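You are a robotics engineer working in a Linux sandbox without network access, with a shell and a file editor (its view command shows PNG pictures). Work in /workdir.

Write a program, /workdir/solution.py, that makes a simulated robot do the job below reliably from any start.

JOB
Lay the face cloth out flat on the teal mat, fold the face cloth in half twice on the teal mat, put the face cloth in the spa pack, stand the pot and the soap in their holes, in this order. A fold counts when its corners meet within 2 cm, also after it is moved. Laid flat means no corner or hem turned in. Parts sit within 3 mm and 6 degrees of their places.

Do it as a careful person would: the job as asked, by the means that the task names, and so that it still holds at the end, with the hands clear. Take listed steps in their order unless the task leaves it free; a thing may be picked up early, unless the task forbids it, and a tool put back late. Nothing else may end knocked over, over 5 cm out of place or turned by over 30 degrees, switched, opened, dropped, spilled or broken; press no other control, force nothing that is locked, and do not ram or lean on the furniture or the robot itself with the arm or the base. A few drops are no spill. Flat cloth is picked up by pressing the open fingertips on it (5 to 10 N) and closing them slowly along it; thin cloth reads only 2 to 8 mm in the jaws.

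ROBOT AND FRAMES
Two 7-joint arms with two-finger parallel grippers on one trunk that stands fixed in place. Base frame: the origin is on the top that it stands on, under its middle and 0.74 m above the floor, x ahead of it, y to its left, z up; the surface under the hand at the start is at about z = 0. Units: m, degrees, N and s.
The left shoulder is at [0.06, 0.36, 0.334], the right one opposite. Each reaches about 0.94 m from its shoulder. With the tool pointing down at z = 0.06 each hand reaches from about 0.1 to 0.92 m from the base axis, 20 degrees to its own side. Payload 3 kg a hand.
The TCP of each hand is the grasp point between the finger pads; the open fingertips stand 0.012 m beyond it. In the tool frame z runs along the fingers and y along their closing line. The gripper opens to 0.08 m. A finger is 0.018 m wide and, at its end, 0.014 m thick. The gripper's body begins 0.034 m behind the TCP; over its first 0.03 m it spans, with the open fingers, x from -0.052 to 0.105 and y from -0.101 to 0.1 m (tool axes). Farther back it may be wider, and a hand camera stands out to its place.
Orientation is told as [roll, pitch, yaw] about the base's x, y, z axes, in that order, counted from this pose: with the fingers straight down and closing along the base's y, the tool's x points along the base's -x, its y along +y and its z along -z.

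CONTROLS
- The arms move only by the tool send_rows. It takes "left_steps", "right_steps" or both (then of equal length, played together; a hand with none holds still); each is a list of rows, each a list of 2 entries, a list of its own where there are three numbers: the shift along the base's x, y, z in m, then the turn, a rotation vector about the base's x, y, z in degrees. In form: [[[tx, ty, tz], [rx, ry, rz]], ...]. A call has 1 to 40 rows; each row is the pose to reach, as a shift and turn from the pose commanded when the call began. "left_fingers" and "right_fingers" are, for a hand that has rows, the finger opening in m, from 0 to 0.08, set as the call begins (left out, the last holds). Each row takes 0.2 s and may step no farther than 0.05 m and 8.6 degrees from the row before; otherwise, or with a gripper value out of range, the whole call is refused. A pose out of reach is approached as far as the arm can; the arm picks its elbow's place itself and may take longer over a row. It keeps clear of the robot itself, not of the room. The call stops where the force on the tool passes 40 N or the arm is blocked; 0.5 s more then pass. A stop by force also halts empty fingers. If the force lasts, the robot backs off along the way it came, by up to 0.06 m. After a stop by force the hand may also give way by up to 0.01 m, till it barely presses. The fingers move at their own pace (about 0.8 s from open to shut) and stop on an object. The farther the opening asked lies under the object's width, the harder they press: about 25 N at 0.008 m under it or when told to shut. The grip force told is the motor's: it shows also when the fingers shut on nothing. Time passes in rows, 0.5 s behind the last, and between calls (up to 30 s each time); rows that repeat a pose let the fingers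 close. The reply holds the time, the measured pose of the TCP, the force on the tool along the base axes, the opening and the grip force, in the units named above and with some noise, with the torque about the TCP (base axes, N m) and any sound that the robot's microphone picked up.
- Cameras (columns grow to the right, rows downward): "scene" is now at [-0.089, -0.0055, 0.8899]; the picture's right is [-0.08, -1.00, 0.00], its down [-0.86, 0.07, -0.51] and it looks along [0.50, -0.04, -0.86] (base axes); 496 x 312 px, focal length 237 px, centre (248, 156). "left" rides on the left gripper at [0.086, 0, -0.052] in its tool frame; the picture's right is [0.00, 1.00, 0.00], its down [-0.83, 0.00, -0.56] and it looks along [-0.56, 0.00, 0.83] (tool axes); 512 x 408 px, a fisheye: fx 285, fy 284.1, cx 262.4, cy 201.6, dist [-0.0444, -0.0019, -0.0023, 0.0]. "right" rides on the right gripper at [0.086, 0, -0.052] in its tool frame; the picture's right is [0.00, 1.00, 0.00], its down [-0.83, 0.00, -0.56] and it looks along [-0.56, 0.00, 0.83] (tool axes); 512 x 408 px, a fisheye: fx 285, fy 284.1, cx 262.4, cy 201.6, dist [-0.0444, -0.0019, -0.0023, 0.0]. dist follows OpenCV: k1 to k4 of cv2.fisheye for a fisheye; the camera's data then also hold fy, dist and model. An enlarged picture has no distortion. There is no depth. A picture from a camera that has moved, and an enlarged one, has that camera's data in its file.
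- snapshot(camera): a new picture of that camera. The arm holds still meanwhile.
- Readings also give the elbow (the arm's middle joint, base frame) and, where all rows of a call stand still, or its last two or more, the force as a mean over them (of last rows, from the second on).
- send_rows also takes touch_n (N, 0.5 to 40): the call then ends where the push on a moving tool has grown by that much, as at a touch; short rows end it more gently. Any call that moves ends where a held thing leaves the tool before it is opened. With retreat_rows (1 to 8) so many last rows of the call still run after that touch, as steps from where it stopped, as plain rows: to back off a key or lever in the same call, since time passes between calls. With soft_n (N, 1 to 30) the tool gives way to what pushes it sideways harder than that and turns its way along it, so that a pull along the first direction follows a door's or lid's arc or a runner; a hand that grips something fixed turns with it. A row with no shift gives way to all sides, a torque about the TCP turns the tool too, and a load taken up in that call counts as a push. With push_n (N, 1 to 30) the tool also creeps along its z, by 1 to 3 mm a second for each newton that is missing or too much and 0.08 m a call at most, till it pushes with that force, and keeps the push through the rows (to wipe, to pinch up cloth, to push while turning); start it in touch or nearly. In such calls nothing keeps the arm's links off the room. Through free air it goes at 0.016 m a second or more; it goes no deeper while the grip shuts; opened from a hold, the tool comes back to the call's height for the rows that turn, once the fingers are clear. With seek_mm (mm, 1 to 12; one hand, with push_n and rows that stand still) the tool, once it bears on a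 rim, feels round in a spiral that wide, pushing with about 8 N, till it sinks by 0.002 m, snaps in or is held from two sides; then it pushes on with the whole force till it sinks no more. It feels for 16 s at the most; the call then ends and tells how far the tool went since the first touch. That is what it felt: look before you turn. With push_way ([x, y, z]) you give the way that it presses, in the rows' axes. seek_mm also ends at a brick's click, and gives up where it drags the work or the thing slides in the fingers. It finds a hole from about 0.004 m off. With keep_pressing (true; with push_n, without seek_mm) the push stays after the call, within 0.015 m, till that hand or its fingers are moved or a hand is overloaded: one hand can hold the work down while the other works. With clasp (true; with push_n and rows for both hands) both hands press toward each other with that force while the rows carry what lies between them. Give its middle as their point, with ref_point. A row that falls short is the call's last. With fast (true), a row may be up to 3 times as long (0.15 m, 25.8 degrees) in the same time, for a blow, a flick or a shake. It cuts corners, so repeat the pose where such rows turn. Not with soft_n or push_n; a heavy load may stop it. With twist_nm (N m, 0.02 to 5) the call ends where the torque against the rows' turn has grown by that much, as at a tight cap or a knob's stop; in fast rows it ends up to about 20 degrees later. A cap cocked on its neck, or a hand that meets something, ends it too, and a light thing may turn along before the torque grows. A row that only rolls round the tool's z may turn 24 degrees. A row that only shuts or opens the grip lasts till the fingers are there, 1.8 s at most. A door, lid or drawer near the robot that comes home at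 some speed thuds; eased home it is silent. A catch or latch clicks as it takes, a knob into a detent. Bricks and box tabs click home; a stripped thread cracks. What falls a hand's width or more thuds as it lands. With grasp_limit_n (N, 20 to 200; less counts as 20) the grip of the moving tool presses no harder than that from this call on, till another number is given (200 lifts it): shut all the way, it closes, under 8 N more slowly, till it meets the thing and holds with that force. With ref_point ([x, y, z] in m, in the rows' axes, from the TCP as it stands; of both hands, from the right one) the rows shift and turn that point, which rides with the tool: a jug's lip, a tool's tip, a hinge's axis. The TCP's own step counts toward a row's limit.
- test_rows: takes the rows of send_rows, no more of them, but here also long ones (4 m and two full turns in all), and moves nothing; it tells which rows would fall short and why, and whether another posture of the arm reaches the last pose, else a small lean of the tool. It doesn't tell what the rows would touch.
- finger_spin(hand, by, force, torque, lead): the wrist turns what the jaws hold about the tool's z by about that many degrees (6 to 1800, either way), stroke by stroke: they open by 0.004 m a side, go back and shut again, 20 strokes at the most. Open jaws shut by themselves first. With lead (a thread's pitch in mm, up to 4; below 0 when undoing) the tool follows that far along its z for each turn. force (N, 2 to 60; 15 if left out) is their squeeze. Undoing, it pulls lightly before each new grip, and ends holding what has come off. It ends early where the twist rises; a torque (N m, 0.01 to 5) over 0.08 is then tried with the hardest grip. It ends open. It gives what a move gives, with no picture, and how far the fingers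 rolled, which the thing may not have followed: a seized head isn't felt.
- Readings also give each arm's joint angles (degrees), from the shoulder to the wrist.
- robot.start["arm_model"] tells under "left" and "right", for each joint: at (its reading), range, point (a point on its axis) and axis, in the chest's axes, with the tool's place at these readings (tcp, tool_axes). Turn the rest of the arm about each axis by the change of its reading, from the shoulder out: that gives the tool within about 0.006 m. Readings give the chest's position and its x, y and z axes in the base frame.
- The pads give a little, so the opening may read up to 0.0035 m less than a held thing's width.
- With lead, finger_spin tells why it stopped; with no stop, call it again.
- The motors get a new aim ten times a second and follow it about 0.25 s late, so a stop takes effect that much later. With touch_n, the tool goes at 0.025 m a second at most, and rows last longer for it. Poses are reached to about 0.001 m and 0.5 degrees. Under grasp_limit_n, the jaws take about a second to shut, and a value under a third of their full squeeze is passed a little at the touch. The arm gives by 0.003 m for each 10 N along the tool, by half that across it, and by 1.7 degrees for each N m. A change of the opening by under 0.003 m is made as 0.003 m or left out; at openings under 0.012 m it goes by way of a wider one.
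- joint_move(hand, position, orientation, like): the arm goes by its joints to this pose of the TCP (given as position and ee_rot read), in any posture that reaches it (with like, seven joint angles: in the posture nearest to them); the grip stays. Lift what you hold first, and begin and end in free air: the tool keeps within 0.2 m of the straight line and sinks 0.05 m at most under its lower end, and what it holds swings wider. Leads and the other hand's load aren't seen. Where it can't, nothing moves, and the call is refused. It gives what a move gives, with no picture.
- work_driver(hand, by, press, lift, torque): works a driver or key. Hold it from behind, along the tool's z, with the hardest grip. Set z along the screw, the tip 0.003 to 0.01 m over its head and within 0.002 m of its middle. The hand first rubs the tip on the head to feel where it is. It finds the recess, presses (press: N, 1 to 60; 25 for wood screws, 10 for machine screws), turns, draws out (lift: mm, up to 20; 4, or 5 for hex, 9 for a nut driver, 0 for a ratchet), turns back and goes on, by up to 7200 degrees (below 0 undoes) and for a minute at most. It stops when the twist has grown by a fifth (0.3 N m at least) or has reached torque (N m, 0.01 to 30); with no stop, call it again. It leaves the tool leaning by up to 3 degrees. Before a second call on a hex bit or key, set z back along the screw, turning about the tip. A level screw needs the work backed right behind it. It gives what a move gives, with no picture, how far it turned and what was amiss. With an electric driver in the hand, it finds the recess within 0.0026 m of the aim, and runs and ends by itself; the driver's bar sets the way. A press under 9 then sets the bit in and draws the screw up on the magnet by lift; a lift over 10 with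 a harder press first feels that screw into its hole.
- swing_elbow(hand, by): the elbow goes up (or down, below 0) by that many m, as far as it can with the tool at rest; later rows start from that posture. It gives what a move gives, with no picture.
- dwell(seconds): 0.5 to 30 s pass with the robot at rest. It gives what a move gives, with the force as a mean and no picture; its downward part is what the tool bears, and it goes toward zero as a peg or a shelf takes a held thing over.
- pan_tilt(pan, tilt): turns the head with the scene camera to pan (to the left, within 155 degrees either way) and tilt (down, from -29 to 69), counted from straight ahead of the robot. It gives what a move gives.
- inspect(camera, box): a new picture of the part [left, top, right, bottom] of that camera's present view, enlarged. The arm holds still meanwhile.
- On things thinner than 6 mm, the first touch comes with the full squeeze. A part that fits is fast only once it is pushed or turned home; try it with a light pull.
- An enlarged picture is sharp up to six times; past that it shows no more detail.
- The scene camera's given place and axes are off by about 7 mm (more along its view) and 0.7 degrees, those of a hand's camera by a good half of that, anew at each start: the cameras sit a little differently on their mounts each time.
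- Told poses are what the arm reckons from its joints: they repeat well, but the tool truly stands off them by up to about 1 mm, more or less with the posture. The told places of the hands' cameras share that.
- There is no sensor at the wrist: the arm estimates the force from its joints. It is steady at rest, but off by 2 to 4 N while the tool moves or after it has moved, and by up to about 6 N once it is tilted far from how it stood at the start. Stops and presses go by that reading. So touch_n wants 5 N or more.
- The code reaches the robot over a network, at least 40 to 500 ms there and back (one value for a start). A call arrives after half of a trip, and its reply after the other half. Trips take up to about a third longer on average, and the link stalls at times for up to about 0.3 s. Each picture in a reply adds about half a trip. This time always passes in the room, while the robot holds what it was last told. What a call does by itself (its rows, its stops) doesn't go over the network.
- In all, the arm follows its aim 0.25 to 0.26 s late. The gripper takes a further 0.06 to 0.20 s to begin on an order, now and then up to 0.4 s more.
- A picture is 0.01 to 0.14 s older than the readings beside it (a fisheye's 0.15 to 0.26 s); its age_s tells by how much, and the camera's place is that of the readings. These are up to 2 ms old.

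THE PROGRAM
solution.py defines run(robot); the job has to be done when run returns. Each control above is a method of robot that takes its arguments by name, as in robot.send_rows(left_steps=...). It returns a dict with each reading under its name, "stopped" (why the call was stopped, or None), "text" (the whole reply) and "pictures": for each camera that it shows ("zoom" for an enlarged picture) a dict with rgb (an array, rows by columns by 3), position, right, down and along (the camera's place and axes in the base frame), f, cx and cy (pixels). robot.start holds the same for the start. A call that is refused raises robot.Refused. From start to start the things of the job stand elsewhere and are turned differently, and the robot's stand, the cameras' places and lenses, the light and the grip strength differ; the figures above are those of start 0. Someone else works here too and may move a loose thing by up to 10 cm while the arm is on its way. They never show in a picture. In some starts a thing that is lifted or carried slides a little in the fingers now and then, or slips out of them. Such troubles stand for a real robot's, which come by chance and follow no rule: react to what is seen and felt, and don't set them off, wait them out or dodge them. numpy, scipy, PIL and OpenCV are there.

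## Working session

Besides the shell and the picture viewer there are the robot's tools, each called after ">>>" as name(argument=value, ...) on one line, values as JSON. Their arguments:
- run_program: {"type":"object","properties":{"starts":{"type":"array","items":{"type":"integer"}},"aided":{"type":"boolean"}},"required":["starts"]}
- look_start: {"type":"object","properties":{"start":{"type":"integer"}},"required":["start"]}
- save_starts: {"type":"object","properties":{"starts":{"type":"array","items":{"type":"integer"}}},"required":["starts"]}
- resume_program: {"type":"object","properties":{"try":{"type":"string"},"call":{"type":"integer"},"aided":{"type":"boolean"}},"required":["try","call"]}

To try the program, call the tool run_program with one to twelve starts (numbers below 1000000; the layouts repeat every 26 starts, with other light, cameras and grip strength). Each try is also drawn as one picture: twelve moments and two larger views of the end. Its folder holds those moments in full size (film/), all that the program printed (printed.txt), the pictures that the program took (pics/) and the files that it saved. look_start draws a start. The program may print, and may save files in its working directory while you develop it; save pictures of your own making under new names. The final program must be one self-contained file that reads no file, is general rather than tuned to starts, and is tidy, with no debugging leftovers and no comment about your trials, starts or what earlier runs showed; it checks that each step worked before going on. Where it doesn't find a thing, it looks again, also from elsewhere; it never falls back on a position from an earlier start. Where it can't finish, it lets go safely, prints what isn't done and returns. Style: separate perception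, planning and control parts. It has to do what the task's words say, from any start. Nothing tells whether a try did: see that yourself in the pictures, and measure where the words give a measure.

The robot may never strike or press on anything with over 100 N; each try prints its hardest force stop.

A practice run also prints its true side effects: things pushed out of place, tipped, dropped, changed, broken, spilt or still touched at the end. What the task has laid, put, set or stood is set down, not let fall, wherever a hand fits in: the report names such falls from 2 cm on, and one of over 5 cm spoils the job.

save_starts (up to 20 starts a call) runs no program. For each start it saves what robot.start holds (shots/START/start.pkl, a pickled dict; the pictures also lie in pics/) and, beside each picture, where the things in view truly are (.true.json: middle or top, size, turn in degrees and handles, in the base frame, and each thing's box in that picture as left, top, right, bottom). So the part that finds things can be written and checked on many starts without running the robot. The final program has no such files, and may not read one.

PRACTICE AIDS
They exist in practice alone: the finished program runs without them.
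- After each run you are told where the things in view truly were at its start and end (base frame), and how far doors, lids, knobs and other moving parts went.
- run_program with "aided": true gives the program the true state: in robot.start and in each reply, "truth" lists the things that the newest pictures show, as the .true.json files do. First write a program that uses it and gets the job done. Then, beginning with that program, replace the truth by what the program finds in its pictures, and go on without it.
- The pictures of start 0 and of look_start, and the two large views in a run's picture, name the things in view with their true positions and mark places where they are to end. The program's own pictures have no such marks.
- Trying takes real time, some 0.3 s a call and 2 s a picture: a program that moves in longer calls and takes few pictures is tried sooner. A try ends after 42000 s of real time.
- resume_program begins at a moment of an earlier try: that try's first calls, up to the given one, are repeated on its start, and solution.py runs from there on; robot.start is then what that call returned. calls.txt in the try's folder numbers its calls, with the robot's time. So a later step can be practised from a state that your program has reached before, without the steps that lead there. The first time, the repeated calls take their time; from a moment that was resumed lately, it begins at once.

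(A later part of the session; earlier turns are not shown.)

```bash
cd /workdir; cat src/p10.py src/p11.py; cat tools/oldset.py tools/mont.py tools/geo.py; cat res.sh tools/res.sh 2>/dev/null; cat shots/0/pics/000_scene.true.json | head -c 3000
```

```text
STARTS=[2,28,80,106,5,31,57,83,12,38,11,63]
#     w, over, lat, push
F2=[(0.042,0.003,0.025,8),(0.05,0.003,0.025,12),(0.042,-0.002,0.025,12),(0.042,0.003,0.045,12),(0.05,0.003,0.045,8),(0.045,-0.002,0.045,8),
    (0.042,0.003,0.07,8),(0.05,-0.002,0.07,12),(0.045,0.010,0.03,8),(0.036,0.003,0.03,12),(0.045,0.010,0.055,12),(0.055,-0.002,0.035,8)]
def pinchp(r,hands,push):
    still={h:(None,None) for h in hands}
    r.move(still,hold=2,push_n=push); r.show('press')
    r.move(still,push_n=push,fingers={h:0 for h in hands}); r.show('shut')
def fold1b(robot,r,yc,c,L,xe=0.45,w=0.04):
    a=(c[0,:2]+c[3,:2])/2; b=(c[1,:2]+c[2,:2])/2; e=(a-b)/np.linalg.norm(a-b); th=ang(e)
    pl=a-e*0.018; pr=b+e*0.018; sep=np.linalg.norm(pl-pr); m=(pl+pr)/2
    down(r,{'left':(*pl,th-180),'right':(*pr,th)},z=0.016,fingers={'left':w,'right':w}); pinch(r,['left','right'])
    def P(dx,z,l):
        p=pair((xe+dx,yc),sep,90,z); return ((*p[0],0,l),(*p[1],0,-l))
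    go(r,[pair(m,sep,th,0.10),pair(m,sep,th,0.17),P(0.17,0.18,L)],step=0.03); rep(r,'hang')
    go(r,[P(0.15,0.14,L),P(0.11,0.11,min(L,50)),P(0.03,0.05,min(L,20)),P(0,0.028,0)],step=0.025)
    go(r,[P(0,0.028,0)],fingers={'left':0.05,'right':0.05})
    c,t=look(r,yc,'fold1'); print('RES fold1',L,t['lies_open'],t['top_z'],np.round((c[0]-c[3])*1000),np.round((c[1]-c[2])*1000))
    return c,t
def run(robot):
    quiet()
    import time,os; T0=time.time(); st=int(os.getcwd().split('start')[-1]); k=STARTS.index(st)
    r=R(robot); Y=np.array([0,1.0]); X=np.array([1.0,0])
    yc,c,t=flat(robot,r,st,0.065)
    c,t=fold1b(robot,r,yc,c,[45,65,85][k%3])
    w,over,lat,push=F2[k]; inn=over+w/2
    K=(c[0,:2]+c[3,:2])/2; R_=(c[1,:2]+c[2,:2])/2; n=(K-R_)/np.linalg.norm(K-R_); q=np.array([n[1],-n[0]])
    K=K+n*((c[3,:2]-K)@n)
    p=K-n*inn-q*lat; yaw=ang(n)-90
    via(r,{'right':[(0.5,-0.48,0.29,20)]})
    for tr in range(2):
        down(r,{'left':(*p,yaw)},z=0.016,fingers={'left':w}); pinchp(r,['left'],push)
        if r.last['left_width']>0.0062: break
        w+=0.012; inn=over+w/2; p=K-n*inn-q*lat
        via(r,{'left':[here(r,'left',0.0)]},fingers={'left':w}); via(r,{'left':[here(r,'left',0.05)]})
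    robot.snapshot(camera='left')
    e=R_-q*lat+n*(inn+w/2+0.010)
    L=[(*(p+(e-p)*f),z,yaw) for f,z in[(0.03,0.04),(0.25,0.09),(0.5,0.11),(0.75,0.095),(0.95,0.06),(1,0.045)]]
    via(r,{'left':L},step=0.02); t=zoom(r,'held'); print('RES held',F2[k],rel(np.array(t['own_corners']),Y)); robot.snapshot(camera='left')
    via(r,{'left':[L[-1]]},fingers={'left':0.07})
    def above(tag,cen):
        via(r,{'left':[here(r,'left',0.06),(cen[0]+0.075,cen[1],0.25,0,25)]})
        o=robot.snapshot(camera='left'); t=thing(o,'face cloth'); c=np.array(t['own_corners'])
        print('RES',tag,t['lies_open'],t['top_z'],rel(c,Y),np.round(c[:,2]*1000).astype(int)); return c,t,o
    cen=R_+n*0.075-q*0.075
    c,t,o=above('fold2',cen)
    for l in (0.03,0.11):
        if t['top_z']<0.043 and max(c[0,2],c[3,2])<0.032: break
        s=R_-q*l
        via(r,{'left':[(*(s+n*0.11),0.08,yaw),(*(s+n*0.11),0.042,yaw),(*(s+n*0.085),0.038,yaw),(*(s+n*0.055),0.042,yaw),(*(s+n*0.02),0.056,yaw),(*(s+n*0.0),0.056,yaw)]},fingers={'left':0.0},step=0.015)
        c,t,o=above('swept',cen)
    w,over,zr,push=[(0.07,0.012,0.05,12),(0.08,0.006,0.05,12),(0.075,0.015,0.05,16),(0.07,-0.004,0.05,12)][k%4]; inn=over+w/2
    cen=np.array(t['centre'][:2]); P=cloth_points(o['pictures']['left'],cen,0.015); tip=P[np.abs(P[:,0]-cen[0])<0.02][:,1].min()
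    p=np.array([cen[0]+[0.0,0.025,0.045][k//4],tip+inn])
    down(r,{'left':(*p,0)},z=0.014,zs=0.06,fingers={'left':w}); pinchp(r,['left'],push); robot.snapshot(camera='left')
    via(r,{'left':[(*p,0.06,0),(*(p+[0,0.06]),0.14,0),(*(p+[0,0.07]),0.22,0)]},step=0.03); zoom(r,'hang')
    B=thing(robot.start,'spa pack','top'); b=np.array(B['top'][:2]); yaw=B['yaw']%180-90; n=-unit(yaw+90)
    b2=b+(p[0]-cen[0])*unit(yaw); e=b2+n*(0.07-inn-0.008)
    via(r,{'left':[(*(b2-n*0.08),0.22,yaw),(*(b2-n*0.08),0.145,yaw)]})
    E=(*e,zr,yaw)
    via(r,{'left':[(*(b2-n*0.06),0.12,yaw),(*(e-n*0.015),zr+0.01,yaw),E]},step=0.025); robot.snapshot(camera='left')
    via(r,{'left':[E]},fingers={'left':w})
    c,t,o=above('pack %s'%((w,over,push),),b); print('RES off',np.round((t['centre'][:2]-b)*1000))
    print('real',time.time()-T0)
def run(robot):
    quiet()
    import time,os; st=int(os.getcwd().split('start')[-1])
    r=R(robot); S=robot.start
    my=thing(S,'teal mat','top')['top'][1]; P=thing(S,'spa pack'); pot=thing(S,'night cream pot'); soap=thing(S,'boxed soap'); cl_=thing(S,'face cloth')
    for box in ([110,80,270,200],[230,80,390,220]): robot.inspect(camera='scene',box=box)
    o=robot.test_rows(left_steps=[[[0,-0.1,0],[0,0,0]]]); print('TEST',{k:v for k,v in o.items() if k!='truth'})
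    o=robot.test_rows(left_steps=[[[0,-0.1,0],[0,0,0]],[[0.3,-0.7,-0.1],[0,0,60]]]); print('TEST',{k:v for k,v in o.items() if k!='truth'})
    def both(): robot.snapshot(camera='left'); robot.snapshot(camera='right')
    via(r,{'left':[(0.56,my+0.15,0.27,0,15)],'right':[(0.56,my-0.15,0.27,0,15)]}); both()
    via(r,{'left':[(0.5,my+0.14,0.29,-90)],'right':[(0.5,my-0.14,0.29,90)]}); both()
    via(r,{'left':[(0.50,my+0.15,0.29,-170)],'right':[(0.50,my-0.15,0.29,170)]}); both()
    tc=cl_['centre']
    via(r,{'left':[(0.5,my+0.25,0.29,-60)],'right':[(tc[0]+0.03,tc[1]+0.07,0.25,90,25)]}); robot.snapshot(camera='right')
    via(r,{'right':[(0.58,-0.48,0.28,20)]})
    pc=np.array(P['centre'][:2]); a=unit(P['yaw']); b=unit(P['yaw']+90)
    yaw=P['yaw']%180-90
    H={'pot':pc+a*0.103-b*0.050,'soap':pc+a*0.103+b*0.036}
    ic=pc+a*0.103
    def over(p,z,yaw,pitch=25):
        c=-unit(yaw)*(0.086*np.cos(np.radians(pitch))-0.052*np.sin(np.radians(pitch)))
        via(r,{'left':[(*(np.array(p[:2])-c),z,yaw,pitch)]}); return robot.snapshot(camera='left')
    over(pc,0.25,0); over(H['pot'],0.10,yaw); over(H['soap'],0.10,yaw)
    q=pc+a*0.103-b*0.087
    via(r,{'left':[(*q,0.08,yaw),(*q,0.05,yaw)]},fingers={'left':0.0}); via(r,{'left':[(*q,0.015,yaw)]},touch_n=5,step=0.004); r.show('RES insert top'); via(r,{'left':[(*q,0.1,yaw)]})
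    for name,t,full in (('pot',pot,'night cream pot'),('soap',soap,'boxed soap')):
        via(r,{'left':[here(r,'left',0.05)]},fingers={'left':0.06})
        o=over(t['centre'],0.2,0); t=thing(o,full); p=np.array(t['centre'][:2])
        g=0 if name=='pot' else (t['yaw']+90+120)%180-120
        if name=='pot': g=(ang(np.array(soap['centre'][:2])-p)+120)%180-120
        o=over(p,0.10,g); t=thing(o,full); p=np.array(t['centre'][:2]); print('TRUE',t)
        via(r,{'left':[(*p,0.07,g)]}); o=robot.snapshot(camera='left'); t=thing(o,full); p=np.array(t['centre'][:2])
        via(r,{'left':[(*p,0.05,g),(*p,0.031,g)]},step=0.01)
        r.move({'left':(None,None)},fingers={'left':0},grasp_limit_n=20,hold=2); r.show('RES grip')
        o=robot.snapshot(camera='left'); print('RES held',thing(o,full))
        h=H[name]
        via(r,{'left':[(*p,0.09,g),(*h,0.09,yaw),(*h,0.062,yaw)]}); o=robot.snapshot(camera='left'); print('RES above',thing(o,full))
        via(r,{'left':[(*h,0.033,yaw)]},touch_n=6,step=0.004); r.show('RES in')
        if r.pos('left')[2]>0.04:
            r.move({'left':(None,None)},hold=2,push_n=8,seek_mm=7); r.show('RES seek')
        o=robot.snapshot(camera='left')
        w=r.last['left_width']; r.move({'left':(None,None)},fingers={'left':w+0.010},hold=2); via(r,{'left':[here(r,'left',0.05)]},step=0.02)
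        o=over(h,0.10,yaw); t=thing(o,full); P2=thing(o,'spa pack'); d=np.array(t['centre'][:2])-P2['centre'][:2]
        print('RES placed',t,'hole',round(d@a,4),round(d@b,4),P2['centre'],P['centre'])
    over(pc,0.25,0)
"""Collects the looks of runs 012-018 with their truth, cameras calibrated on the true mat."""
import sys; sys.path.insert(0,'/workdir/tools')
from off import *
import re,pickle
from scipy.optimize import least_squares
def cal(V,mat):
    cam=V[0].camera
    for reach in(0.012,0.005,0.003):
        E=[M.mat_edge_rays(v,mat,reach) for v in V]
        def f(m):
            o=[]
            for v,(r,n) in zip(V,E):
                p,a=v.pose(m); r=r@a; h=p[:2]-r[:,:2]*p[2]/r[:,2:]; o.append(((mat.local(h)*n).sum(1)-0.195)/0.0006)
            return np.concatenate(o+[m/([0.004]*3+[0.007]*3)])
        cam.mount=least_squares(f,cam.mount,loss='soft_l1',x_scale=0.005).x
out=[]
for d in sorted(glob.glob('/workdir/runs/01[2-8]_start*')):
    if not os.path.exists(d+'/log.txt'): continue
    s=int(d.split('start')[-1]); log=open(d+'/log.txt').read()
    fs=sorted(glob.glob(d+'/pics/*.png')); pairs=[]
    for a,b in zip(fs,fs[1:]):
        if a.endswith('left.png') and b.endswith('right.png') and '000_' not in a and int(b.split('/')[-1][:3])-int(a.split('/')[-1][:3])==1 and json.load(open(a[:-4]+'.json'))['position'][2]>0.3 and json.load(open(b[:-4]+'.json'))['position'][2]>0.3: pairs.append((a,b))
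    T=re.findall(r'^(lay\d|fold1|fold2|\w+) t [\d.]+ cloth (\[\[.*\]\]) ([\d.]+) ([\d.]+)',log,re.M); T=[t for t in T if t[0] not in('pulled','two','stretched','held','hang')]
    if not pairs: continue
    C=cams(); mat=M.Frame(np.array(truth(s,'teal mat','top')['top'][:2]),0)
    for i,h in enumerate(('left','right')): cal([view(p[i],C) for p in pairs[:3]],mat)
    if len(T)!=len(pairs): print(d,len(T),len(pairs),[t[0] for t in T])
    for p,t in zip(pairs,T):
        if t[0][:3] in('lay','fol'): out.append(dict(run=d,files=p,tag=t[0],corners=np.array(eval(t[1])),open=float(t[2]),top=float(t[3]),cams={k:(c.cast,c.mount) for k,c in C.items()},mat=mat.centre))
pickle.dump(out,open('/tmp/old.pkl','wb')); print(len(out))
import sys,cv2,numpy as np
def montage(ims,cols,scale=1):
    ims=[cv2.resize(i,None,fx=scale,fy=scale,interpolation=cv2.INTER_CUBIC if scale>1 else cv2.INTER_AREA) if scale!=1 else i for i in ims]
    h=max(i.shape[0] for i in ims);w=max(i.shape[1] for i in ims)
    rows=(len(ims)+cols-1)//cols
    out=np.zeros((h*rows,w*cols,3),np.uint8)
    for k,i in enumerate(ims):
        out[(k//cols)*h:(k//cols)*h+i.shape[0],(k%cols)*w:(k%cols)*w+i.shape[1]]=i
    return out
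if __name__=='__main__':
    out,cols,scale=sys.argv[1],int(sys.argv[2]),float(sys.argv[3])
    ims=[]
    for f in sys.argv[4:]:
        im=cv2.imread(f)
        cv2.putText(im,'/'.join(f.split('/')[-3::2])[-30:],(3,12),0,0.4,(0,255,255),1)
        ims.append(im)
    cv2.imwrite(out,montage(ims,cols,scale))
import json,cv2,numpy as np,glob,os
def load(f):
    d=json.load(open(f[:-4]+'.json'))
    for k in ('position','right','down','along','dist'):
        if k in d: d[k]=np.array(d[k])
    d['rgb']=cv2.imread(f)[:,:,::-1].copy(); return d
def project(p,X):
    d=np.asarray(X,float)-p['position']
    x,y,z=d@p['right'],d@p['down'],d@p['along']
    if p.get('model')=='fisheye':
        r=np.hypot(x,y)+1e-12; t=np.arctan2(r,z); k=p['dist']
        td=t*(1+k[0]*t**2+k[1]*t**4+k[2]*t**6+k[3]*t**8)
        return np.stack([p['cx']+p['f']*td*x/r,p['cy']+p['fy']*td*y/r],-1)
    return np.stack([p['cx']+p['f']*x/z,p['cy']+p['f']*y/z],-1)
def plan(p,c,half=0.22,res=0.001,z=0.005):
    n=int(2*half/res); g=(np.arange(n)-(n-1)/2)*res
    X=np.stack([c[0]-g[:,None]+0*g[None],c[1]-g[None]+0*g[:,None],np.full((n,n),z)],-1)
    uv=project(p,X).astype(np.float32)-0.5
    return cv2.remap(p['rgb'],uv[...,0],uv[...,1],cv2.INTER_LINEAR)
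def looks(d):
    fs=sorted(glob.glob(d+'/pics/*.png')); out=[]
    for f in fs:
        if '000_' in f or 'scene' in f or 'zoom' in f: continue
        j=json.load(open(f[:-4]+'.json'))
        if j['position'][2]>0.3: out.append(f)
    return out
#!/bin/bash
cd /workdir; N=$1; shift
for s in "$@"; do echo -n "== $s "; grep -E "^RES|^shut|TXT|Error" runs/${N}_start$s/log.txt | sed -E 's/^shut t ([0-9.]+) \|l [^w]*w([0-9.]+) g([0-9.]+) \|r [^w]*w([0-9.]+) g([0-9.]+)/w \2 \4/; s/ 0\.0(79|80|49|50|8|5)[0-9]?$//' | cut -c1-140 | tr '\n' ';' | sed 's/RES/\n /g'; echo; done
{"time_s": 0.0, "things": [{"name": "face cloth", "centre": [0.298, -0.378, 0.018], "corners": [[0.349, -0.494, 0.007], [0.415, -0.358, 0.007], [0.242, -0.256, 0.011], [0.174, -0.421, 0.016]], "top_z": 0.048, "own_corners": [[0.174, -0.421, 0.016], [0.349, -0.494, 0.007], [0.415, -0.358, 0.007], [0.242, -0.256, 0.011]], "lies_open": 0.4, "box": [305, 150, 354, 195]}, {"name": "teal mat", "top": [0.5, -0.11, 0.0], "size": [0.39, 0.39], "yaw": 90.0}, {"name": "spa pack", "top": [0.576, 0.206, 0.004], "size": [0.204, 0.206], "yaw": 85.0}, {"name": "spa pack", "centre": [0.579, 0.244, 0.018], "size": [0.29, 0.216, 0.035], "yaw": 85.0, "tilt": 0, "foot_top_z": [0.0, 0.035], "box": [142, 107, 214, 149]}, {"name": "night cream pot", "centre": [0.403, 0.186, 0.016], "size": [0.035, 0.035, 0.032], "yaw": 102.0, "tilt": 0, "foot_top_z": [0.0, 0.032], "box": [187, 155, 197, 165]}, {"name": "boxed soap", "centre": [0.375, 0.302, 0.014], "size": [0.033, 0.085, 0.027], "yaw": 14.0, "tilt": 0, "foot_top_z": [0.0, 0.027], "box": [152, 161, 175, 176]}, {"name": "face cloth tray", "centre": [0.3, -0.377, 0.02], "size": [0.19, 0.21, 0.04], "yaw": 67.0, "tilt": 0, "foot_top_z": [0.0, 0.04], "box": [302, 144, 358, 200]}]}
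```

View /workdir/start0/pics/000_scene.png

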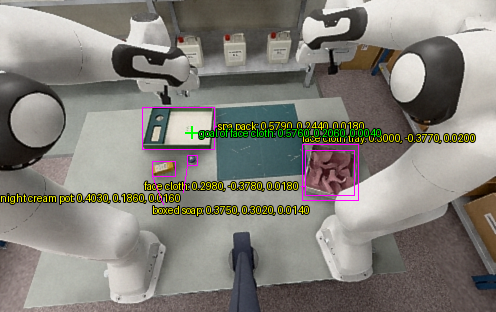

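```bash
cd /workdir; ls runs/018_start2 runs/018_start2/pics; tools/res.sh 018 2 28 80 106 5 31 57 83 12 38 11 63 2>/dev/null || ls tools; cat runs/018_start2/log.txt | cut -c1-220 | head -70
```

```text
runs/018_start2:
calls.txt
film
film.png
log.txt
pics
printed.txt
solution.py

runs/018_start2/pics:
000_left.json
000_left.png
000_right.json
000_right.png
000_scene.json
000_scene.png
005_left.json
005_left.png
013_right.json
013_right.png
027_left.json
027_left.png
028_right.json
028_right.png
041_left.json
041_left.png
042_right.json
042_right.png
054_left.json
054_left.png
055_right.json
055_right.png
064_left.json
064_left.png
066_zoom.json
066_zoom.png
067_left.json
067_left.png
071_left.json
071_left.png
075_left.json
075_left.png
081_left.json
081_left.png
084_zoom.json
084_zoom.png
087_left.json
087_left.png
091_left.json
091_left.png
== 2 w 0.0046;w 0.0042 0.0059;
  first 0.065 0.86 0.034 [0.298 0.223 0.295 0.228];w 0.008 0.0084;
  lay 1.0 0.008 [0.297 0.299 0.3   0.292];w 0.0046 0.0046;
  fold1 45 0.54 0.018 [-9.  7.  1.] [-12.   4.   0.];w 0.008;
  held (0.042, 0.003, 0.025, 8) along [182, -77, -81, -24] across [18, -9, 2, -12] max 263;
  fold2 0.4 0.044 along [195, -66, -70, -58] across [19, -7, 4, -14] max 265 [12  3  3 33];
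  swept 0.4 0.033 along [177, -59, -63, -56] across [31, -11, 0, -21] max 241 [ 4  3  3 26];w 0.0136;
  pack (0.07, 0.012, 12) 0.31 0.069 along [140, -48, -55, -38] across [28, -23, -4, -2] max 197 [49  7  7 43];
  off [-2. 20.];
== 28 w 0.0043;w 0.004 0.0043;
  first 0.065 0.76 0.044 [0.297 0.198 0.289 0.224];w 0.0036 0.004;
  lay 1.0 0.015 [0.292 0.294 0.3   0.297];w 0.0058 0.0036;
  lay 1.0 0.018 [0.297 0.288 0.291 0.299];w 0.004 0.004;
  lay 1.0 0.024 [0.287 0.29  0.301 0.297];w 0.004 0.005;
  fold1 65 0.52 0.017 [ 4.  5. -4.] [ 2.  4. -5.];w 0.0086;
  held (0.05, 0.003, 0.025, 12) along [36, -31, -35, 31] across [-4, 10, 9, -15] max 72;
  fold2 0.27 0.049 along [-1, 9, 5, -12] across [-3, 8, 7, -10] max 27 [24  3  8 16];
  swept 0.27 0.046 along [-2, 9, 5, -12] across [-3, 7, 6, -11] max 27 [22  3  7 13];
  swept 0.26 0.047 along [-3, 11, 7, -15] across [-3, 5, 4, -8] max 28 [22  3  7 13];w 0.0144;
  pack (0.08, 0.006, 12) 0.25 0.057 along [4, 7, 1, -11] across [-1, 4, 8, -12] max 24 [20  7 11  9];
  off [-3. -7.];
== 80 w 0.0043;w 0.0043 0.0068;
  first 0.065 0.87 0.043 [0.296 0.256 0.289 0.223];w 0.0072 0.0076;
  lay 1.0 0.014 [0.293 0.297 0.3   0.3  ];w 0.0076 0.0072;   TXT stopped in row 3 (left hand): the held thing left the tool; the commanded pose is now the measured one;
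  lay 0.35 0.039 [0.125 0.288 0.252 0.113];   TXT left hand out of reach, approached as far as the arm can: row 1 (row 1: the arm would meet the other arm; short by 0.007 m and 0.0 de;w 0.0 0.0072;   TXT left hand out of reach, approached as far as the arm can: row 6 (row 6: the arm would meet the other arm; short by 0.024 m and 0.0 de;   TXT right hand out of reach, approached as far as the arm can: row 2 (row 2: the arm would meet the other arm; short by 0.038 m and 2.0 d;   TXT right hand out of reach, approached as far as the arm can: row 6 (row 6: the arm would meet the other arm; short by 0.021 m and 1.0 d;
  lay 0.26 0.08 [0.127 0.148 0.114 0.075];
== 106 w 0.0044;w 0.0036 0.0052;
  first 0.065 0.82 0.035 [0.297 0.187 0.286 0.22 ];w 0.0036 0.0044;
  lay 1.0 0.008 [0.294 0.302 0.301 0.296];w 0.004 0.0044;
  fold1 45 0.52 0.017 [-2.  8. -3.] [-10.   7.  -1.];w 0.0072;
  held (0.042, 0.003, 0.045, 12) along [156, -72, -80, -5] across [36, -13, -3, -21] max 239;
  fold2 0.39 0.041 along [172, -56, -64, -52] across [38, -12, -2, -24] max 239 [ 3  3  4 21];w 0.0108;
  pack (0.07, -0.004, 12) 0.32 0.06 along [123, -42, -47, -34] across [20, -16, 2, -8] max 170 [22  7  7 52];
  off [-2. 13.];
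== 5 w 0.0043;w 0.0041 0.0084;
  first 0.065 0.79 0.029 [0.299 0.175 0.291 0.237];w 0.0054 0.0035;
  lay 1.0 0.008 [0.298 0.297 0.301 0.298];w 0.0043 0.0043;
  fold1 65 0.54 0.017 [-11.   3.   0.] [-12.   3.  -5.];w 0.0081;
  held (0.05, 0.003, 0.045, 8) along [34, -32, -35, 32] across [-6, -1, 11, -2] max 71;
  fold2 0.29 0.044 along [3, 8, 5, -15] across [-7, -1, 11, -2] max 23 [20  3  7 15];
  swept 0.29 0.044 along [3, 8, 5, -15] across [-7, -1, 11, -2] max 23 [20  3  7 15];
  swept 0.29 0.042 along [3, 8, 5, -15] across [-6, -1, 11, -2] max 23 [20  3  7 15];w 0.0165;
  pack (0.07, 0.012, 12) 0.29 0.036 along [5, 13, -4, -15] across [-5, 7, 8, -9] max 32 [21  7  7 10];
  off [5. 0.];
== 31 w 0.0044;w 0.0044 0.0065;
  first 0.065 0.84 0.035 [0.3   0.193 0.28  0.224];w 0.0075 0.0044;
  lay 1.0 0.007 [0.295 0.297 0.3   0.3  ];w 0.0047 0.0049;
  fold1 85 0.53 0.017 [-2.  5. -5.] [-8.  3. -4.];w 0.0094;
  held (0.045, -0.002, 0.045, 8) along [32, -30, -33, 31] across [-9, 5, 13, -10] max 68;
  fold2 0.28 0.045 along [4, 6, 3, -11] across [-3, -1, 8, -5] max 19 [23  3  7 19];
  swept 0.28 0.045 along [4, 6, 3, -11] across [-3, -1, 8, -5] max 19 [23  3  7 19];
  swept 0.28 0.038 along [4, 6, 3, -11] across [-3, -1, 8, -5] max 19 [23  3  7 19];w 0.0224;
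  pack (0.08, 0.006, 12) 0.24 0.052 along [-3, 8, 4, -8] across [-2, 0, 9, -7] max 20 [37  7 12 12];
  off [ 5. -3.];
== 57 w 0.0072;w 0.004 0.0066;
  first 0.065 0.84 0.035 [0.3   0.179 0.282 0.222];w 0.0062 0.0032;
  lay 1.0 0.008 [0.297 0.302 0.301 0.292];w 0.0048 0.0046;
  fold1 45 0.54 0.017 [-5. 11.  1.] [-2. 10. -5.];w 0.0064;
  held (0.042, 0.003, 0.07, 8) along [85, -52, -62, 28] across [41, -6, -4, -30] max 153;
  fold2 0.35 0.04 along [106, -30, -41, -34] across [42, -8, -6, -27] max 156 [ 3  3  8 20];w 0.0172;
  pack (0.075, 0.015, 16) 0.29 0.071 along [68, -3, -18, -47] across [52, -8, -6, -38] max 146 [44  7  7 22];
  off [3. 9.];
== 83 w 0.0043;w 0.004 0.006;
  first 0.065 0.82 0.046 [0.3   0.191 0.277 0.22 ];w 0.0067 0.0029;
  lay 1.0 0.007 [0.298 0.3   0.302 0.3  ];w 0.0042 0.0043;
  fold1 65 0.53 0.017 [-5.  4. -3.] [-10.   3.  -2.];w 0.0102;
  held (0.05, -0.002, 0.07, 12) along [42, -39, -42, 39] across [-13, 4, 14, -5] max 88;
  fold2 0.28 0.04 along [5, 5, 2, -11] across [-4, -3, 7, -2] max 16 [22  3  6 17];w 0.0143;
  pack (0.07, -0.004, 12) 0.27 0.04 along [3, 13, -6, -11] across [-1, 7, 1, -6] max 27 [35  7  7 28];
  off [  3. -15.];
== 12 w 0.004;w 0.0038 0.004;
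  first 0.065 0.91 0.046 [0.297 0.24  0.288 0.228];w 0.004 0.0029;
  lay 1.0 0.008 [0.298 0.296 0.301 0.299];w 0.004 0.0041;   TXT left hand out of reach, approached as far as the arm can: row 1 (row 1: joint 5, 6 at its end (1 is at the shoulder); short by 0.013 ;
  fold1 85 0.53 0.018 [-5.  4. -2.] [-17.   1.   0.];   TXT left hand out of reach, approached as far as the arm can: row 1 (row 1: joint 5, 6 at its end (1 is at the shoulder); short by 0.005 ;   TXT left hand out of reach, approached as far as the arm can: row 2 (row 2: joint 5, 6, 7 at its end (1 is at the shoulder); short by 0.0;w 0.0;   TXT left hand out of reach, approached as far as the arm can: row 1 (row 1: joint 5, 6, 7 at its end (1 is at the shoulder); short by 0.0;   TXT left hand out of reach, approached as far as the arm can: row 1 (row 1: joint 6, 7 at its end (1 is at the shoulder); short by 0.007 ;   TXT left hand out of reach, approached as far as the arm can: row 1 (row 1: joint 6, 7 at its end (1 is at the shoulder); short by 0.006 ;w 0.0;   TXT left hand out of reach, approached as far as the arm can: row 1 (row 1: joint 6, 7 at its end (1 is at the shoulder); short by 0.01 m;   TXT left hand out of reach, approached as far as the arm can: row 1 (row 1: joint 6, 7 at its end (1 is at the shoulder); short by 0.007 ;
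  held (0.045, 0.01, 0.03, 8) along [152, -150, -151, 148] across [-1, -10, 7, 4] max 303;   TXT left hand out of reach, approached as far as the arm can: row 1 (row 1: joint 6, 7 at its end (1 is at the shoulder); short by 0.02 m;   TXT left hand out of reach, approached as far as the arm can: row 1 (row 1: joint 6, 7 at its end (1 is at the shoulder); short by 0.026 ;
  fold2 0.54 0.018 along [152, -150, -151, 148] across [-1, -10, 7, 4] max 303 [5 3 3 7];   TXT left hand out of reach, approached as far as the arm can: row 1 (row 1: joint 6, 7 at its end (1 is at the shoulder); short by 0.016 ;   TXT left hand out of reach, approached as far as the arm can: row 1 (row 1: joint 6, 7 at its end (1 is at the shoulder); short by 0.007 ;w 0.0;   TXT left hand out of reach, approached as far as the arm can: row 1 (row 1: joint 6, 7 at its end (1 is at the shoulder); short by 0.011 ;   TXT left hand out of reach, approached as far as the arm can: row 1 (row 1: joint 6, 7 at its end (1 is at the shoulder); short by 0.029 ;   TXT left hand out of reach, approached as far as the arm can: row 1 (row 1: joint 6, 7 at its end (1 is at the shoulder); short by 0.012 ;   TXT left hand out of reach, approached as far as the arm can: row 1 (row 1: joint 6, 7 at its end (1 is at the shoulder); short by 0.018 ;   TXT left hand out of reach, approached as far as the arm can: row 1 (row 1: joint 6, 7 at its end (1 is at the shoulder); short by 0.027 ;
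  pack (0.07, 0.012, 12) 0.54 0.018 along [152, -150, -151, 148] across [-1, -10, 7, 4] max 303 [5 3 3 7];
  off [ -75. -296.];
== 38 w 0.0046;w 0.0043 0.0046;
  first 0.065 0.82 0.039 [0.298 0.216 0.284 0.263];w 0.0046 0.0038;
  lay 1.0 0.013 [0.295 0.3   0.298 0.294];w 0.0043 0.0043;   TXT left hand out of reach, approached as far as the arm can: row 1 (row 1: joint 5, 6 at its end (1 is at the shoulder); short by 0.022 ;
  fold1 45 0.54 0.018 [-5. 10. -9.] [-5.  8. -5.];   TXT left hand out of reach, approached as far as the arm can: row 2 (row 2: joint 5, 6 at its end (1 is at the shoulder); short by 0.012 ;   TXT left hand out of reach, approached as far as the arm can: row 2 (row 2: joint 6, 7 at its end (1 is at the shoulder); short by 0.011 ;w 0.0;   TXT left hand out of reach, approached as far as the arm can: row 1 (row 1: joint 6, 7 at its end (1 is at the shoulder); short by 0.009 ;   TXT left hand out of reach, approached as far as the arm can: row 1 (row 1: joint 6, 7 at its end (1 is at the shoulder); short by 0.007 ;   TXT left hand out of reach, approached as far as the arm can: row 1 (row 1: joint 6, 7 at its end (1 is at the shoulder); short by 0.006 ;w 0.007;   TXT left hand out of reach, approached as far as the arm can: row 2 (row 2: joint 6, 7 at its end (1 is at the shoulder); short by 0.011 ;
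  held (0.036, 0.003, 0.03, 12) along [154, -145, -153, 145] across [4, -9, -5, 9] max 307;   TXT left hand out of reach, approached as far as the arm can: row 1 (row 1: joint 6, 7 at its end (1 is at the shoulder); short by 0.025 ;   TXT left hand out of reach, approached as far as the arm can: row 1 (row 1: joint 6, 7 at its end (1 is at the shoulder); short by 0.021 ;
  fold2 0.53 0.019 along [153, -143, -152, 142] across [21, -24, -21, 25] max 307 [ 8  3  8 18];   TXT left hand out of reach, approached as far as the arm can: row 1 (row 1: joint 6, 7 at its end (1 is at the shoulder); short by 0.029 ;   TXT left hand out of reach, approached as far as the arm can: row 1 (row 1: joint 6, 7 at its end (1 is at the shoulder); short by 0.006 ;w 0.0086;   TXT left hand out of reach, approached as far as the arm can: row 1 (row 1: joint 6, 7 at its end (1 is at the shoulder); short by 0.022 ;   TXT left hand out of reach, approached as far as the arm can: row 1 (row 1: joint 6, 7 at its end (1 is at the shoulder); short by 0.021 ;   TXT left hand out of reach, approached as far as the arm can: row 1 (row 1: joint 6, 7 at its end (1 is at the shoulder); short by 0.012 ;   TXT left hand out of reach, approached as far as the arm can: row 1 (row 1: joint 6, 7 at its end (1 is at the shoulder); short by 0.017 ;   TXT left hand out of reach, approached as far as the arm can: row 1 (row 1: joint 6, 7 at its end (1 is at the shoulder); short by 0.027 ;
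  pack (0.08, 0.006, 12) 0.51 0.026 along [152, -142, -150, 140] across [27, -28, -25, 27] max 306 [ 8  3  8 18];
  off [ -59. -266.];
== 11 w 0.0041;w 0.0037 0.0065;
  first 0.065 0.82 0.038 [0.296 0.161 0.287 0.229];w 0.0058 0.0037;
  lay 1.0 0.007 [0.298 0.297 0.302 0.297];w 0.0041 0.0044;   TXT left hand out of reach, approached as far as the arm can: row 1 (row 1: joint 5, 6 at its end (1 is at the shoulder); short by 0.012 ;
  fold1 65 0.53 0.02 [-8.  4.  1.] [-15.   4.   0.];   TXT left hand out of reach, approached as far as the arm can: row 2 (row 2: joint 5, 6 at its end (1 is at the shoulder); short by 0.007 ;   TXT left hand out of reach, approached as far as the arm can: row 2 (row 2: joint 6, 7 at its end (1 is at the shoulder); short by 0.008 ;w 0.0;   TXT left hand out of reach, approached as far as the arm can: row 1 (row 1: joint 6, 7 at its end (1 is at the shoulder); short by 0.026 ;   TXT left hand out of reach, approached as far as the arm can: row 1 (row 1: joint 6, 7 at its end (1 is at the shoulder); short by 0.007 ;   TXT left hand out of reach, approached as far as the arm can: row 1 (row 1: joint 6, 7 at its end (1 is at the shoulder); short by 0.005 ;w 0.0071;   TXT left hand out of reach, approached as far as the arm can: row 1 (row 1: joint 6, 7 at its end (1 is at the shoulder); short by 0.003 ;
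  held (0.045, 0.01, 0.055, 12) along [151, -148, -151, 147] across [-15, 3, 18, -5] max 303;   TXT left hand out of reach, approached as far as the arm can: row 1 (row 1: joint 6, 7 at its end (1 is at the shoulder); short by 0.023 ;   TXT left hand out of reach, approached as far as the arm can: row 1 (row 1: joint 6, 7 at its end (1 is at the shoulder); short by 0.021 ;
  fold2 0.53 0.021 along [152, -147, -151, 147] across [-5, -6, 9, 2] max 303 [6 3 3 6];   TXT left hand out of reach, approached as far as the arm can: row 1 (row 1: joint 6, 7 at its end (1 is at the shoulder); short by 0.029 ;   TXT left hand out of reach, approached as far as the arm can: row 1 (row 1: joint 6, 7 at its end (1 is at the shoulder); short by 0.006 ;w 0.0078;   TXT left hand out of reach, approached as far as the arm can: row 1 (row 1: joint 6, 7 at its end (1 is at the shoulder); short by 0.019 ;   TXT left hand out of reach, approached as far as the arm can: row 2 (row 2: joint 6, 7 at its end (1 is at the shoulder); short by 0.042 ;   TXT left hand out of reach, approached as far as the arm can: row 2 (row 2: joint 6, 7 at its end (1 is at the shoulder); short by 0.012 ;   TXT left hand out of reach, approached as far as the arm can: row 1 (row 1: joint 6, 7 at its end (1 is at the shoulder); short by 0.023 ;   TXT left hand out of reach, approached as far as the arm can: row 1 (row 1: joint 6, 7 at its end (1 is at the shoulder); short by 0.027 ;
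  pack (0.075, 0.015, 16) 0.5 0.044 along [152, -147, -152, 146] across [6, -18, -3, 15] max 305 [7 3 3 6];
  off [ -60. -352.];
== 63 w 0.0044;w 0.0044 0.0062;
  first 0.065 0.71 0.031 [0.241 0.085 0.265 0.223];w 0.0042 0.0097;
  lay 0.85 0.037 [0.224 0.253 0.256 0.299];w 0.0 0.0;
  lay 0.85 0.036 [0.224 0.253 0.257 0.299];w 0.0046 0.0081;
  lay 0.8 0.043 [0.234 0.229 0.22  0.302];
pushed t 7.4 |l [0.4887, -0.2374, 0.1] F[1.1, 0.9, -2.1] w0.0801 g0.0 |r [0.5801, -0.48, 0.2802] F[0.4, -0.1, 0.6] w0.0801 g0.0
tray {'name': 'face cloth tray', 'centre': [0.416, -0.276, 0.02], 'size': [0.19, 0.21, 0.04], 'yaw': 64.0, 'tilt': 0, 'foot_top_z': [0.0, 0.04]} need 0.06872857884583272 -> {'name': 'face cloth tray', 'centre': [0.408, -
 t 10.8 |l [0.3568, -0.2474, 0.0271] F[0.3, 0.7, 0.1] w0.0364 g0.1 |r [0.5801, -0.48, 0.2803] F[0.4, 0.0, 0.5] w0.0801 g0.0
press t 12.0 |l [0.3567, -0.2467, 0.0204] F[-0.9, 3.7, 9.0] w0.0364 g0.0 |r [0.5801, -0.48, 0.2803] F[0.3, -0.1, 0.4] w0.0801 g0.1
shut t 14.2 |l [0.3569, -0.2475, 0.0203] F[1.3, 2.1, 7.1] w0.0046 g25.5 |r [0.5801, -0.48, 0.2803] F[0.4, 0.0, 0.5] w0.0801 g0.1
pulled 0.099 t 16.1 |l [0.3484, -0.1474, 0.0961] F[1.9, 0.0, -1.5] w0.0042 g26.4 |r [0.5802, -0.4799, 0.2802] F[0.4, -0.2, 0.4] w0.0801 g0.0
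pulled t 16.1 cloth [[0.287, -0.349, 0.007], [0.452, -0.449, 0.007], [0.526, -0.313, 0.007], [0.336, -0.135, 0.053]] 0.47 0.097
 t 21.8 |l [0.3482, -0.1473, 0.0959] F[1.7, 0.7, -1.8] w0.0042 g26.0 |r [0.5004, -0.3244, 0.0283] F[0.6, 0.7, 2.1] w0.0403 g0.2
press t 23.0 |l [0.3482, -0.1473, 0.0958] F[1.7, 0.8, -1.6] w0.0042 g25.9 |r [0.5, -0.3244, 0.0246] F[0.2, 0.9, 3.7] w0.0403 g0.5
shut t 24.6 |l [0.3482, -0.1473, 0.0959] F[1.7, 0.7, -1.7] w0.0042 g26.3 |r [0.4997, -0.3247, 0.0237] F[-0.9, -0.8, 6.4] w0.0059 g25.7
 t 25.7 |l [0.3482, -0.1474, 0.0958] F[1.6, 0.7, -1.6] w0.0042 g26.1 |r [0.5003, -0.3241, 0.0978] F[1.0, 0.5, -0.1] w0.0056 g25.8
two t 25.7 cloth [[0.287, -0.349, 0.007], [0.452, -0.449, 0.007], [0.523, -0.326, 0.061], [0.336, -0.135, 0.053]] 0.46 0.103
up t 29.2 |l [0.3588, 0.0725, 0.3354] F[1.6, -1.1, -3.2] w0.0042 g25.8 |r [0.3604, -0.1607, 0.3373] F[2.0, 0.0, -0.2] w0.0042 g26.4
stretch t 30.9 |l [0.3592, 0.0909, 0.3363] F[1.1, -3.5, -1.1] w0.0042 g26.2 |r [0.3602, -0.1801, 0.3382] F[0.4, 2.7, -0.8] w0.0042 g26.1
stretched t 30.9 cloth [[0.371, 0.099, 0.083], [0.379, -0.19, 0.107], [0.374, -0.19, 0.304], [0.364, 0.107, 0.293]] 0.09 0.337
laid t 35.3 |l [0.5905, 0.0892, 0.064] F[1.2, 0.0, -2.0] w0.0042 g26.1 |r [0.5903, -0.1786, 0.0646] F[-0.5, 3.2, -0.6] w0.0042 g26.4
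held t 35.3 cloth [[0.36, 0.105, 0.003], [0.384, -0.192, 0.003], [0.587, -0.19, 0.027], [0.593, 0.108, 0.02]] 0.77 0.064
lay1 t 38.5 cloth [[0.365, 0.106, 0.003], [0.382, -0.192, 0.003], [0.605, -0.194, 0.003], [0.593, 0.101, 0.003]] 0.86 0.034
RES first 0.065 0.86 0.034 [0.298 0.223 0.295 0.228]
down t 43.0 |l [0.3868, 0.092, 0.0164] F[0.6, 1.3, 2.3] w0.035 g0.1 |r [0.4018, -0.1759, 0.0168] F[0.2, 0.2, 4.0] w0.0353 g0.0
press t 44.1 |l [0.387, 0.0919, 0.0158] F[-0.8, 2.6, 6.9] w0.035 g0.0 |r [0.4021, -0.1759, 0.0162] F[-0.3, 0.1, 6.4] w0.0353 g0.1
shut t 49.7 |l [0.3873, 0.0914, 0.0158] F[1.5, 1.8, 7.5] w0.008 g2.7 |r [0.4025, -0.1753, 0.0162] F[1.0, 1.4, 8.0] w0.0084 g20.2
up t 52.7 |l [0.6995, 0.0884, 0.3269] F[0.3, 0.7, -1.5] w0.0038 g22.9 |r [0.699, -0.1788, 0.3275] F[-0.1, 1.2, 0.4] w0.0042 g9.0
laid t 56.8 |l [0.3819, 0.0893, 0.0465] F[3.5, 0.8, -0.8] w0.0038 g22.9 |r [0.3816, -0.1786, 0.0475] F[1.5, 1.1, 0.7] w0.0042 g9.2
held t 56.8 cloth [[0.381, 0.103, 0.032], [0.371, -0.188, 0.021], [0.648, -0.197, 0.003], [0.642, 0.103, 0.003]] 0.95 0.045
lay2 t 60.2 cloth [[0.35, 0.109, 0.003], [0.349, -0.188, 0.003], [0.648, -0.197, 0.003], [0.642, 0.103, 0.003]] 1.0 0.008
RES lay 1.0 0.008 [0.297 0.299 0.3   0.292]
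down t 64.5 |l [0.496, 0.0883, 0.0171] F[1.6, 0.9, 1.1] w0.0399 g0.1 |r [0.498, -0.1746, 0.017] F[0.1, -0.7, 3.4] w0.0403 g0.1
press t 65.7 |l [0.4959, 0.0881, 0.0162] F[0.7, 2.4, 8.1] w0.0399 g0.1 |r [0.4981, -0.1746, 0.0161] F[0.2, -1.4, 6.4] w0.0403 g0.0
shut t 68.1 |l [0.4963, 0.0877, 0.0163] F[0.2, 0.5, 8.0] w0.0046 g26.3 |r [0.4989, -0.1746, 0.0163] F[-0.2, 1.1, 8.1] w0.0046 g25.8
hang t 71.3 cloth [[0.628, 0.107, 0.031], [0.631, -0.194, 0.032], [0.636, -0.201, 0.043], [0.633, 0.099, 0.044]] 0.1 0.177
fold1 t 78.0 cloth [[0.575, 0.107, 0.007], [0.572, -0.196, 0.003], [0.584, -0.2, 0.003], [0.584, 0.1, 0.006]] 0.54 0.018
RES fold1 45 0.54 0.018 [-9.  7.  1.] [-12.   4.   0.]
down t 85.8 |l [0.5542, 0.0765, 0.0196] F[1.8, 1.3, 1.4] w0.042 g0.0 |r [0.4988, -0.4804, 0.2875] F[0.4, 2.1, 0.2] w0.0497 g0.0
press t 87.0 |l [0.5544, 0.0764, 0.0182] F[0.4, 1.9, 8.0] w0.042 g0.0 |r [0.4987, -0.4802, 0.2876] F[0.5, 2.1, 0.2] w0.0497 g0.0
shut t 92.5 |l [0.5551, 0.0745, 0.0184] F[0.9, -1.4, 8.1] w0.008 g10.3 |r [0.4986, -0.4803, 0.2876] F[0.3, 2.1, 0.3] w0.0497 g0.1
held cloth ([[0.608, 0.078, 0.011], [0.581, -0.181, 0.003], [0.592, -0.185, 0.003], [0.578, -0.128, 0.032]], 0.4, 0.046)
RES held (0.042, 0.003, 0.025, 8) along [182, -77, -81, -24] across [18, -9, 2, -12] max 263
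RES fold2 0.4 0.044 along [195, -66, -70, -58] across [19, -7, 4, -14] max 265 [12  3  3 33]
RES swept 0.4 0.033 along [177, -59, -63, -56] across [31, -11, 0, -21] max 241 [ 4  3  3 26]
down t 111.2 |l [0.5247, -0.1434, 0.0259] F[1.3, 1.5, 2.8] w0.07 g0.1 |r [0.4986, -0.4803, 0.2875] F[-0.2, 1.3, 0.0] w0.0497 g0.1
press t 112.3 |l [0.5247, -0.1435, 0.0236] F[0.9, 1.4, 8.6] w0.07 g0.0 |r [0.4986, -0.4803, 0.2876] F[-0.2, 1.1, -0.1] w0.0497 g0.1
shut t 115.3 |l [0.526, -0.1442, 0.0237] F[0.9, 2.4, 13.8] w0.0136 g26.2 |r [0.4986, -0.4803, 0.2877] F[-0.2, 1.1, -0.1] w0.0497 g0.1
hang cloth ([[0.634, -0.052, 0.034], [0.558, -0.111, 0.179], [0.57, -0.123, 0.192], [0.581, -0.082, 0.246]], 0.14, 0.246)
RES pack (0.07, 0.012, 12) 0.31 0.069 along [140, -48, -55, -38] across [28, -23, -4, -2] max 197 [49  7  7 43]
RES off [-2. 20.]
real 1088.985434293747
```

```bash
cd /workdir; ls runs/018_start31/pics/*.png | xargs -n1 basename | tr '\n' ' '; f=$(ls runs/018_start31/pics/*_left.png runs/018_start31/pics/*zoom.png | sort | sed -n '2,13p'); python3 tools/mont.py view/m.png 4 0.8 $f; cat runs/019_start0/printed.txt | head -20; head -30 runs/019_start0/calls.txt | cut -c1-200
```

```text
000_left.png 000_right.png 000_scene.png 009_right.png 023_left.png 024_right.png 037_left.png 038_right.png 050_left.png 051_right.png 059_left.png 062_zoom.png 063_left.png 066_left.png 070_left.png 074_left.png 080_left.png 082_zoom.png 086_left.png 090_left.png 1 0.1 s inspect
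2 0.4 s inspect
3 0.7 s test_rows
4 0.9 s test_rows
5 2.5 s send_rows
6 2.7 s snapshot
7 3.0 s snapshot
8 6.3 s send_rows
9 6.5 s snapshot
10 6.8 s snapshot
11 9.6 s send_rows
12 9.8 s snapshot
13 10.1 s snapshot
14 13.7 s send_rows
15 13.9 s snapshot
16 17.1 s send_rows
17 20.0 s send_rows
18 20.1 s snapshot
19 21.9 s send_rows
20 22.1 s snapshot
21 23.4 s send_rows
22 23.6 s snapshot
23 25.2 s send_rows
24 27.1 s send_rows
25 28.3 s send_rows
26 29.4 s send_rows
27 31.3 s send_rows
28 31.5 s snapshot
29 34.3 s send_rows
30 34.5 s snapshot
```

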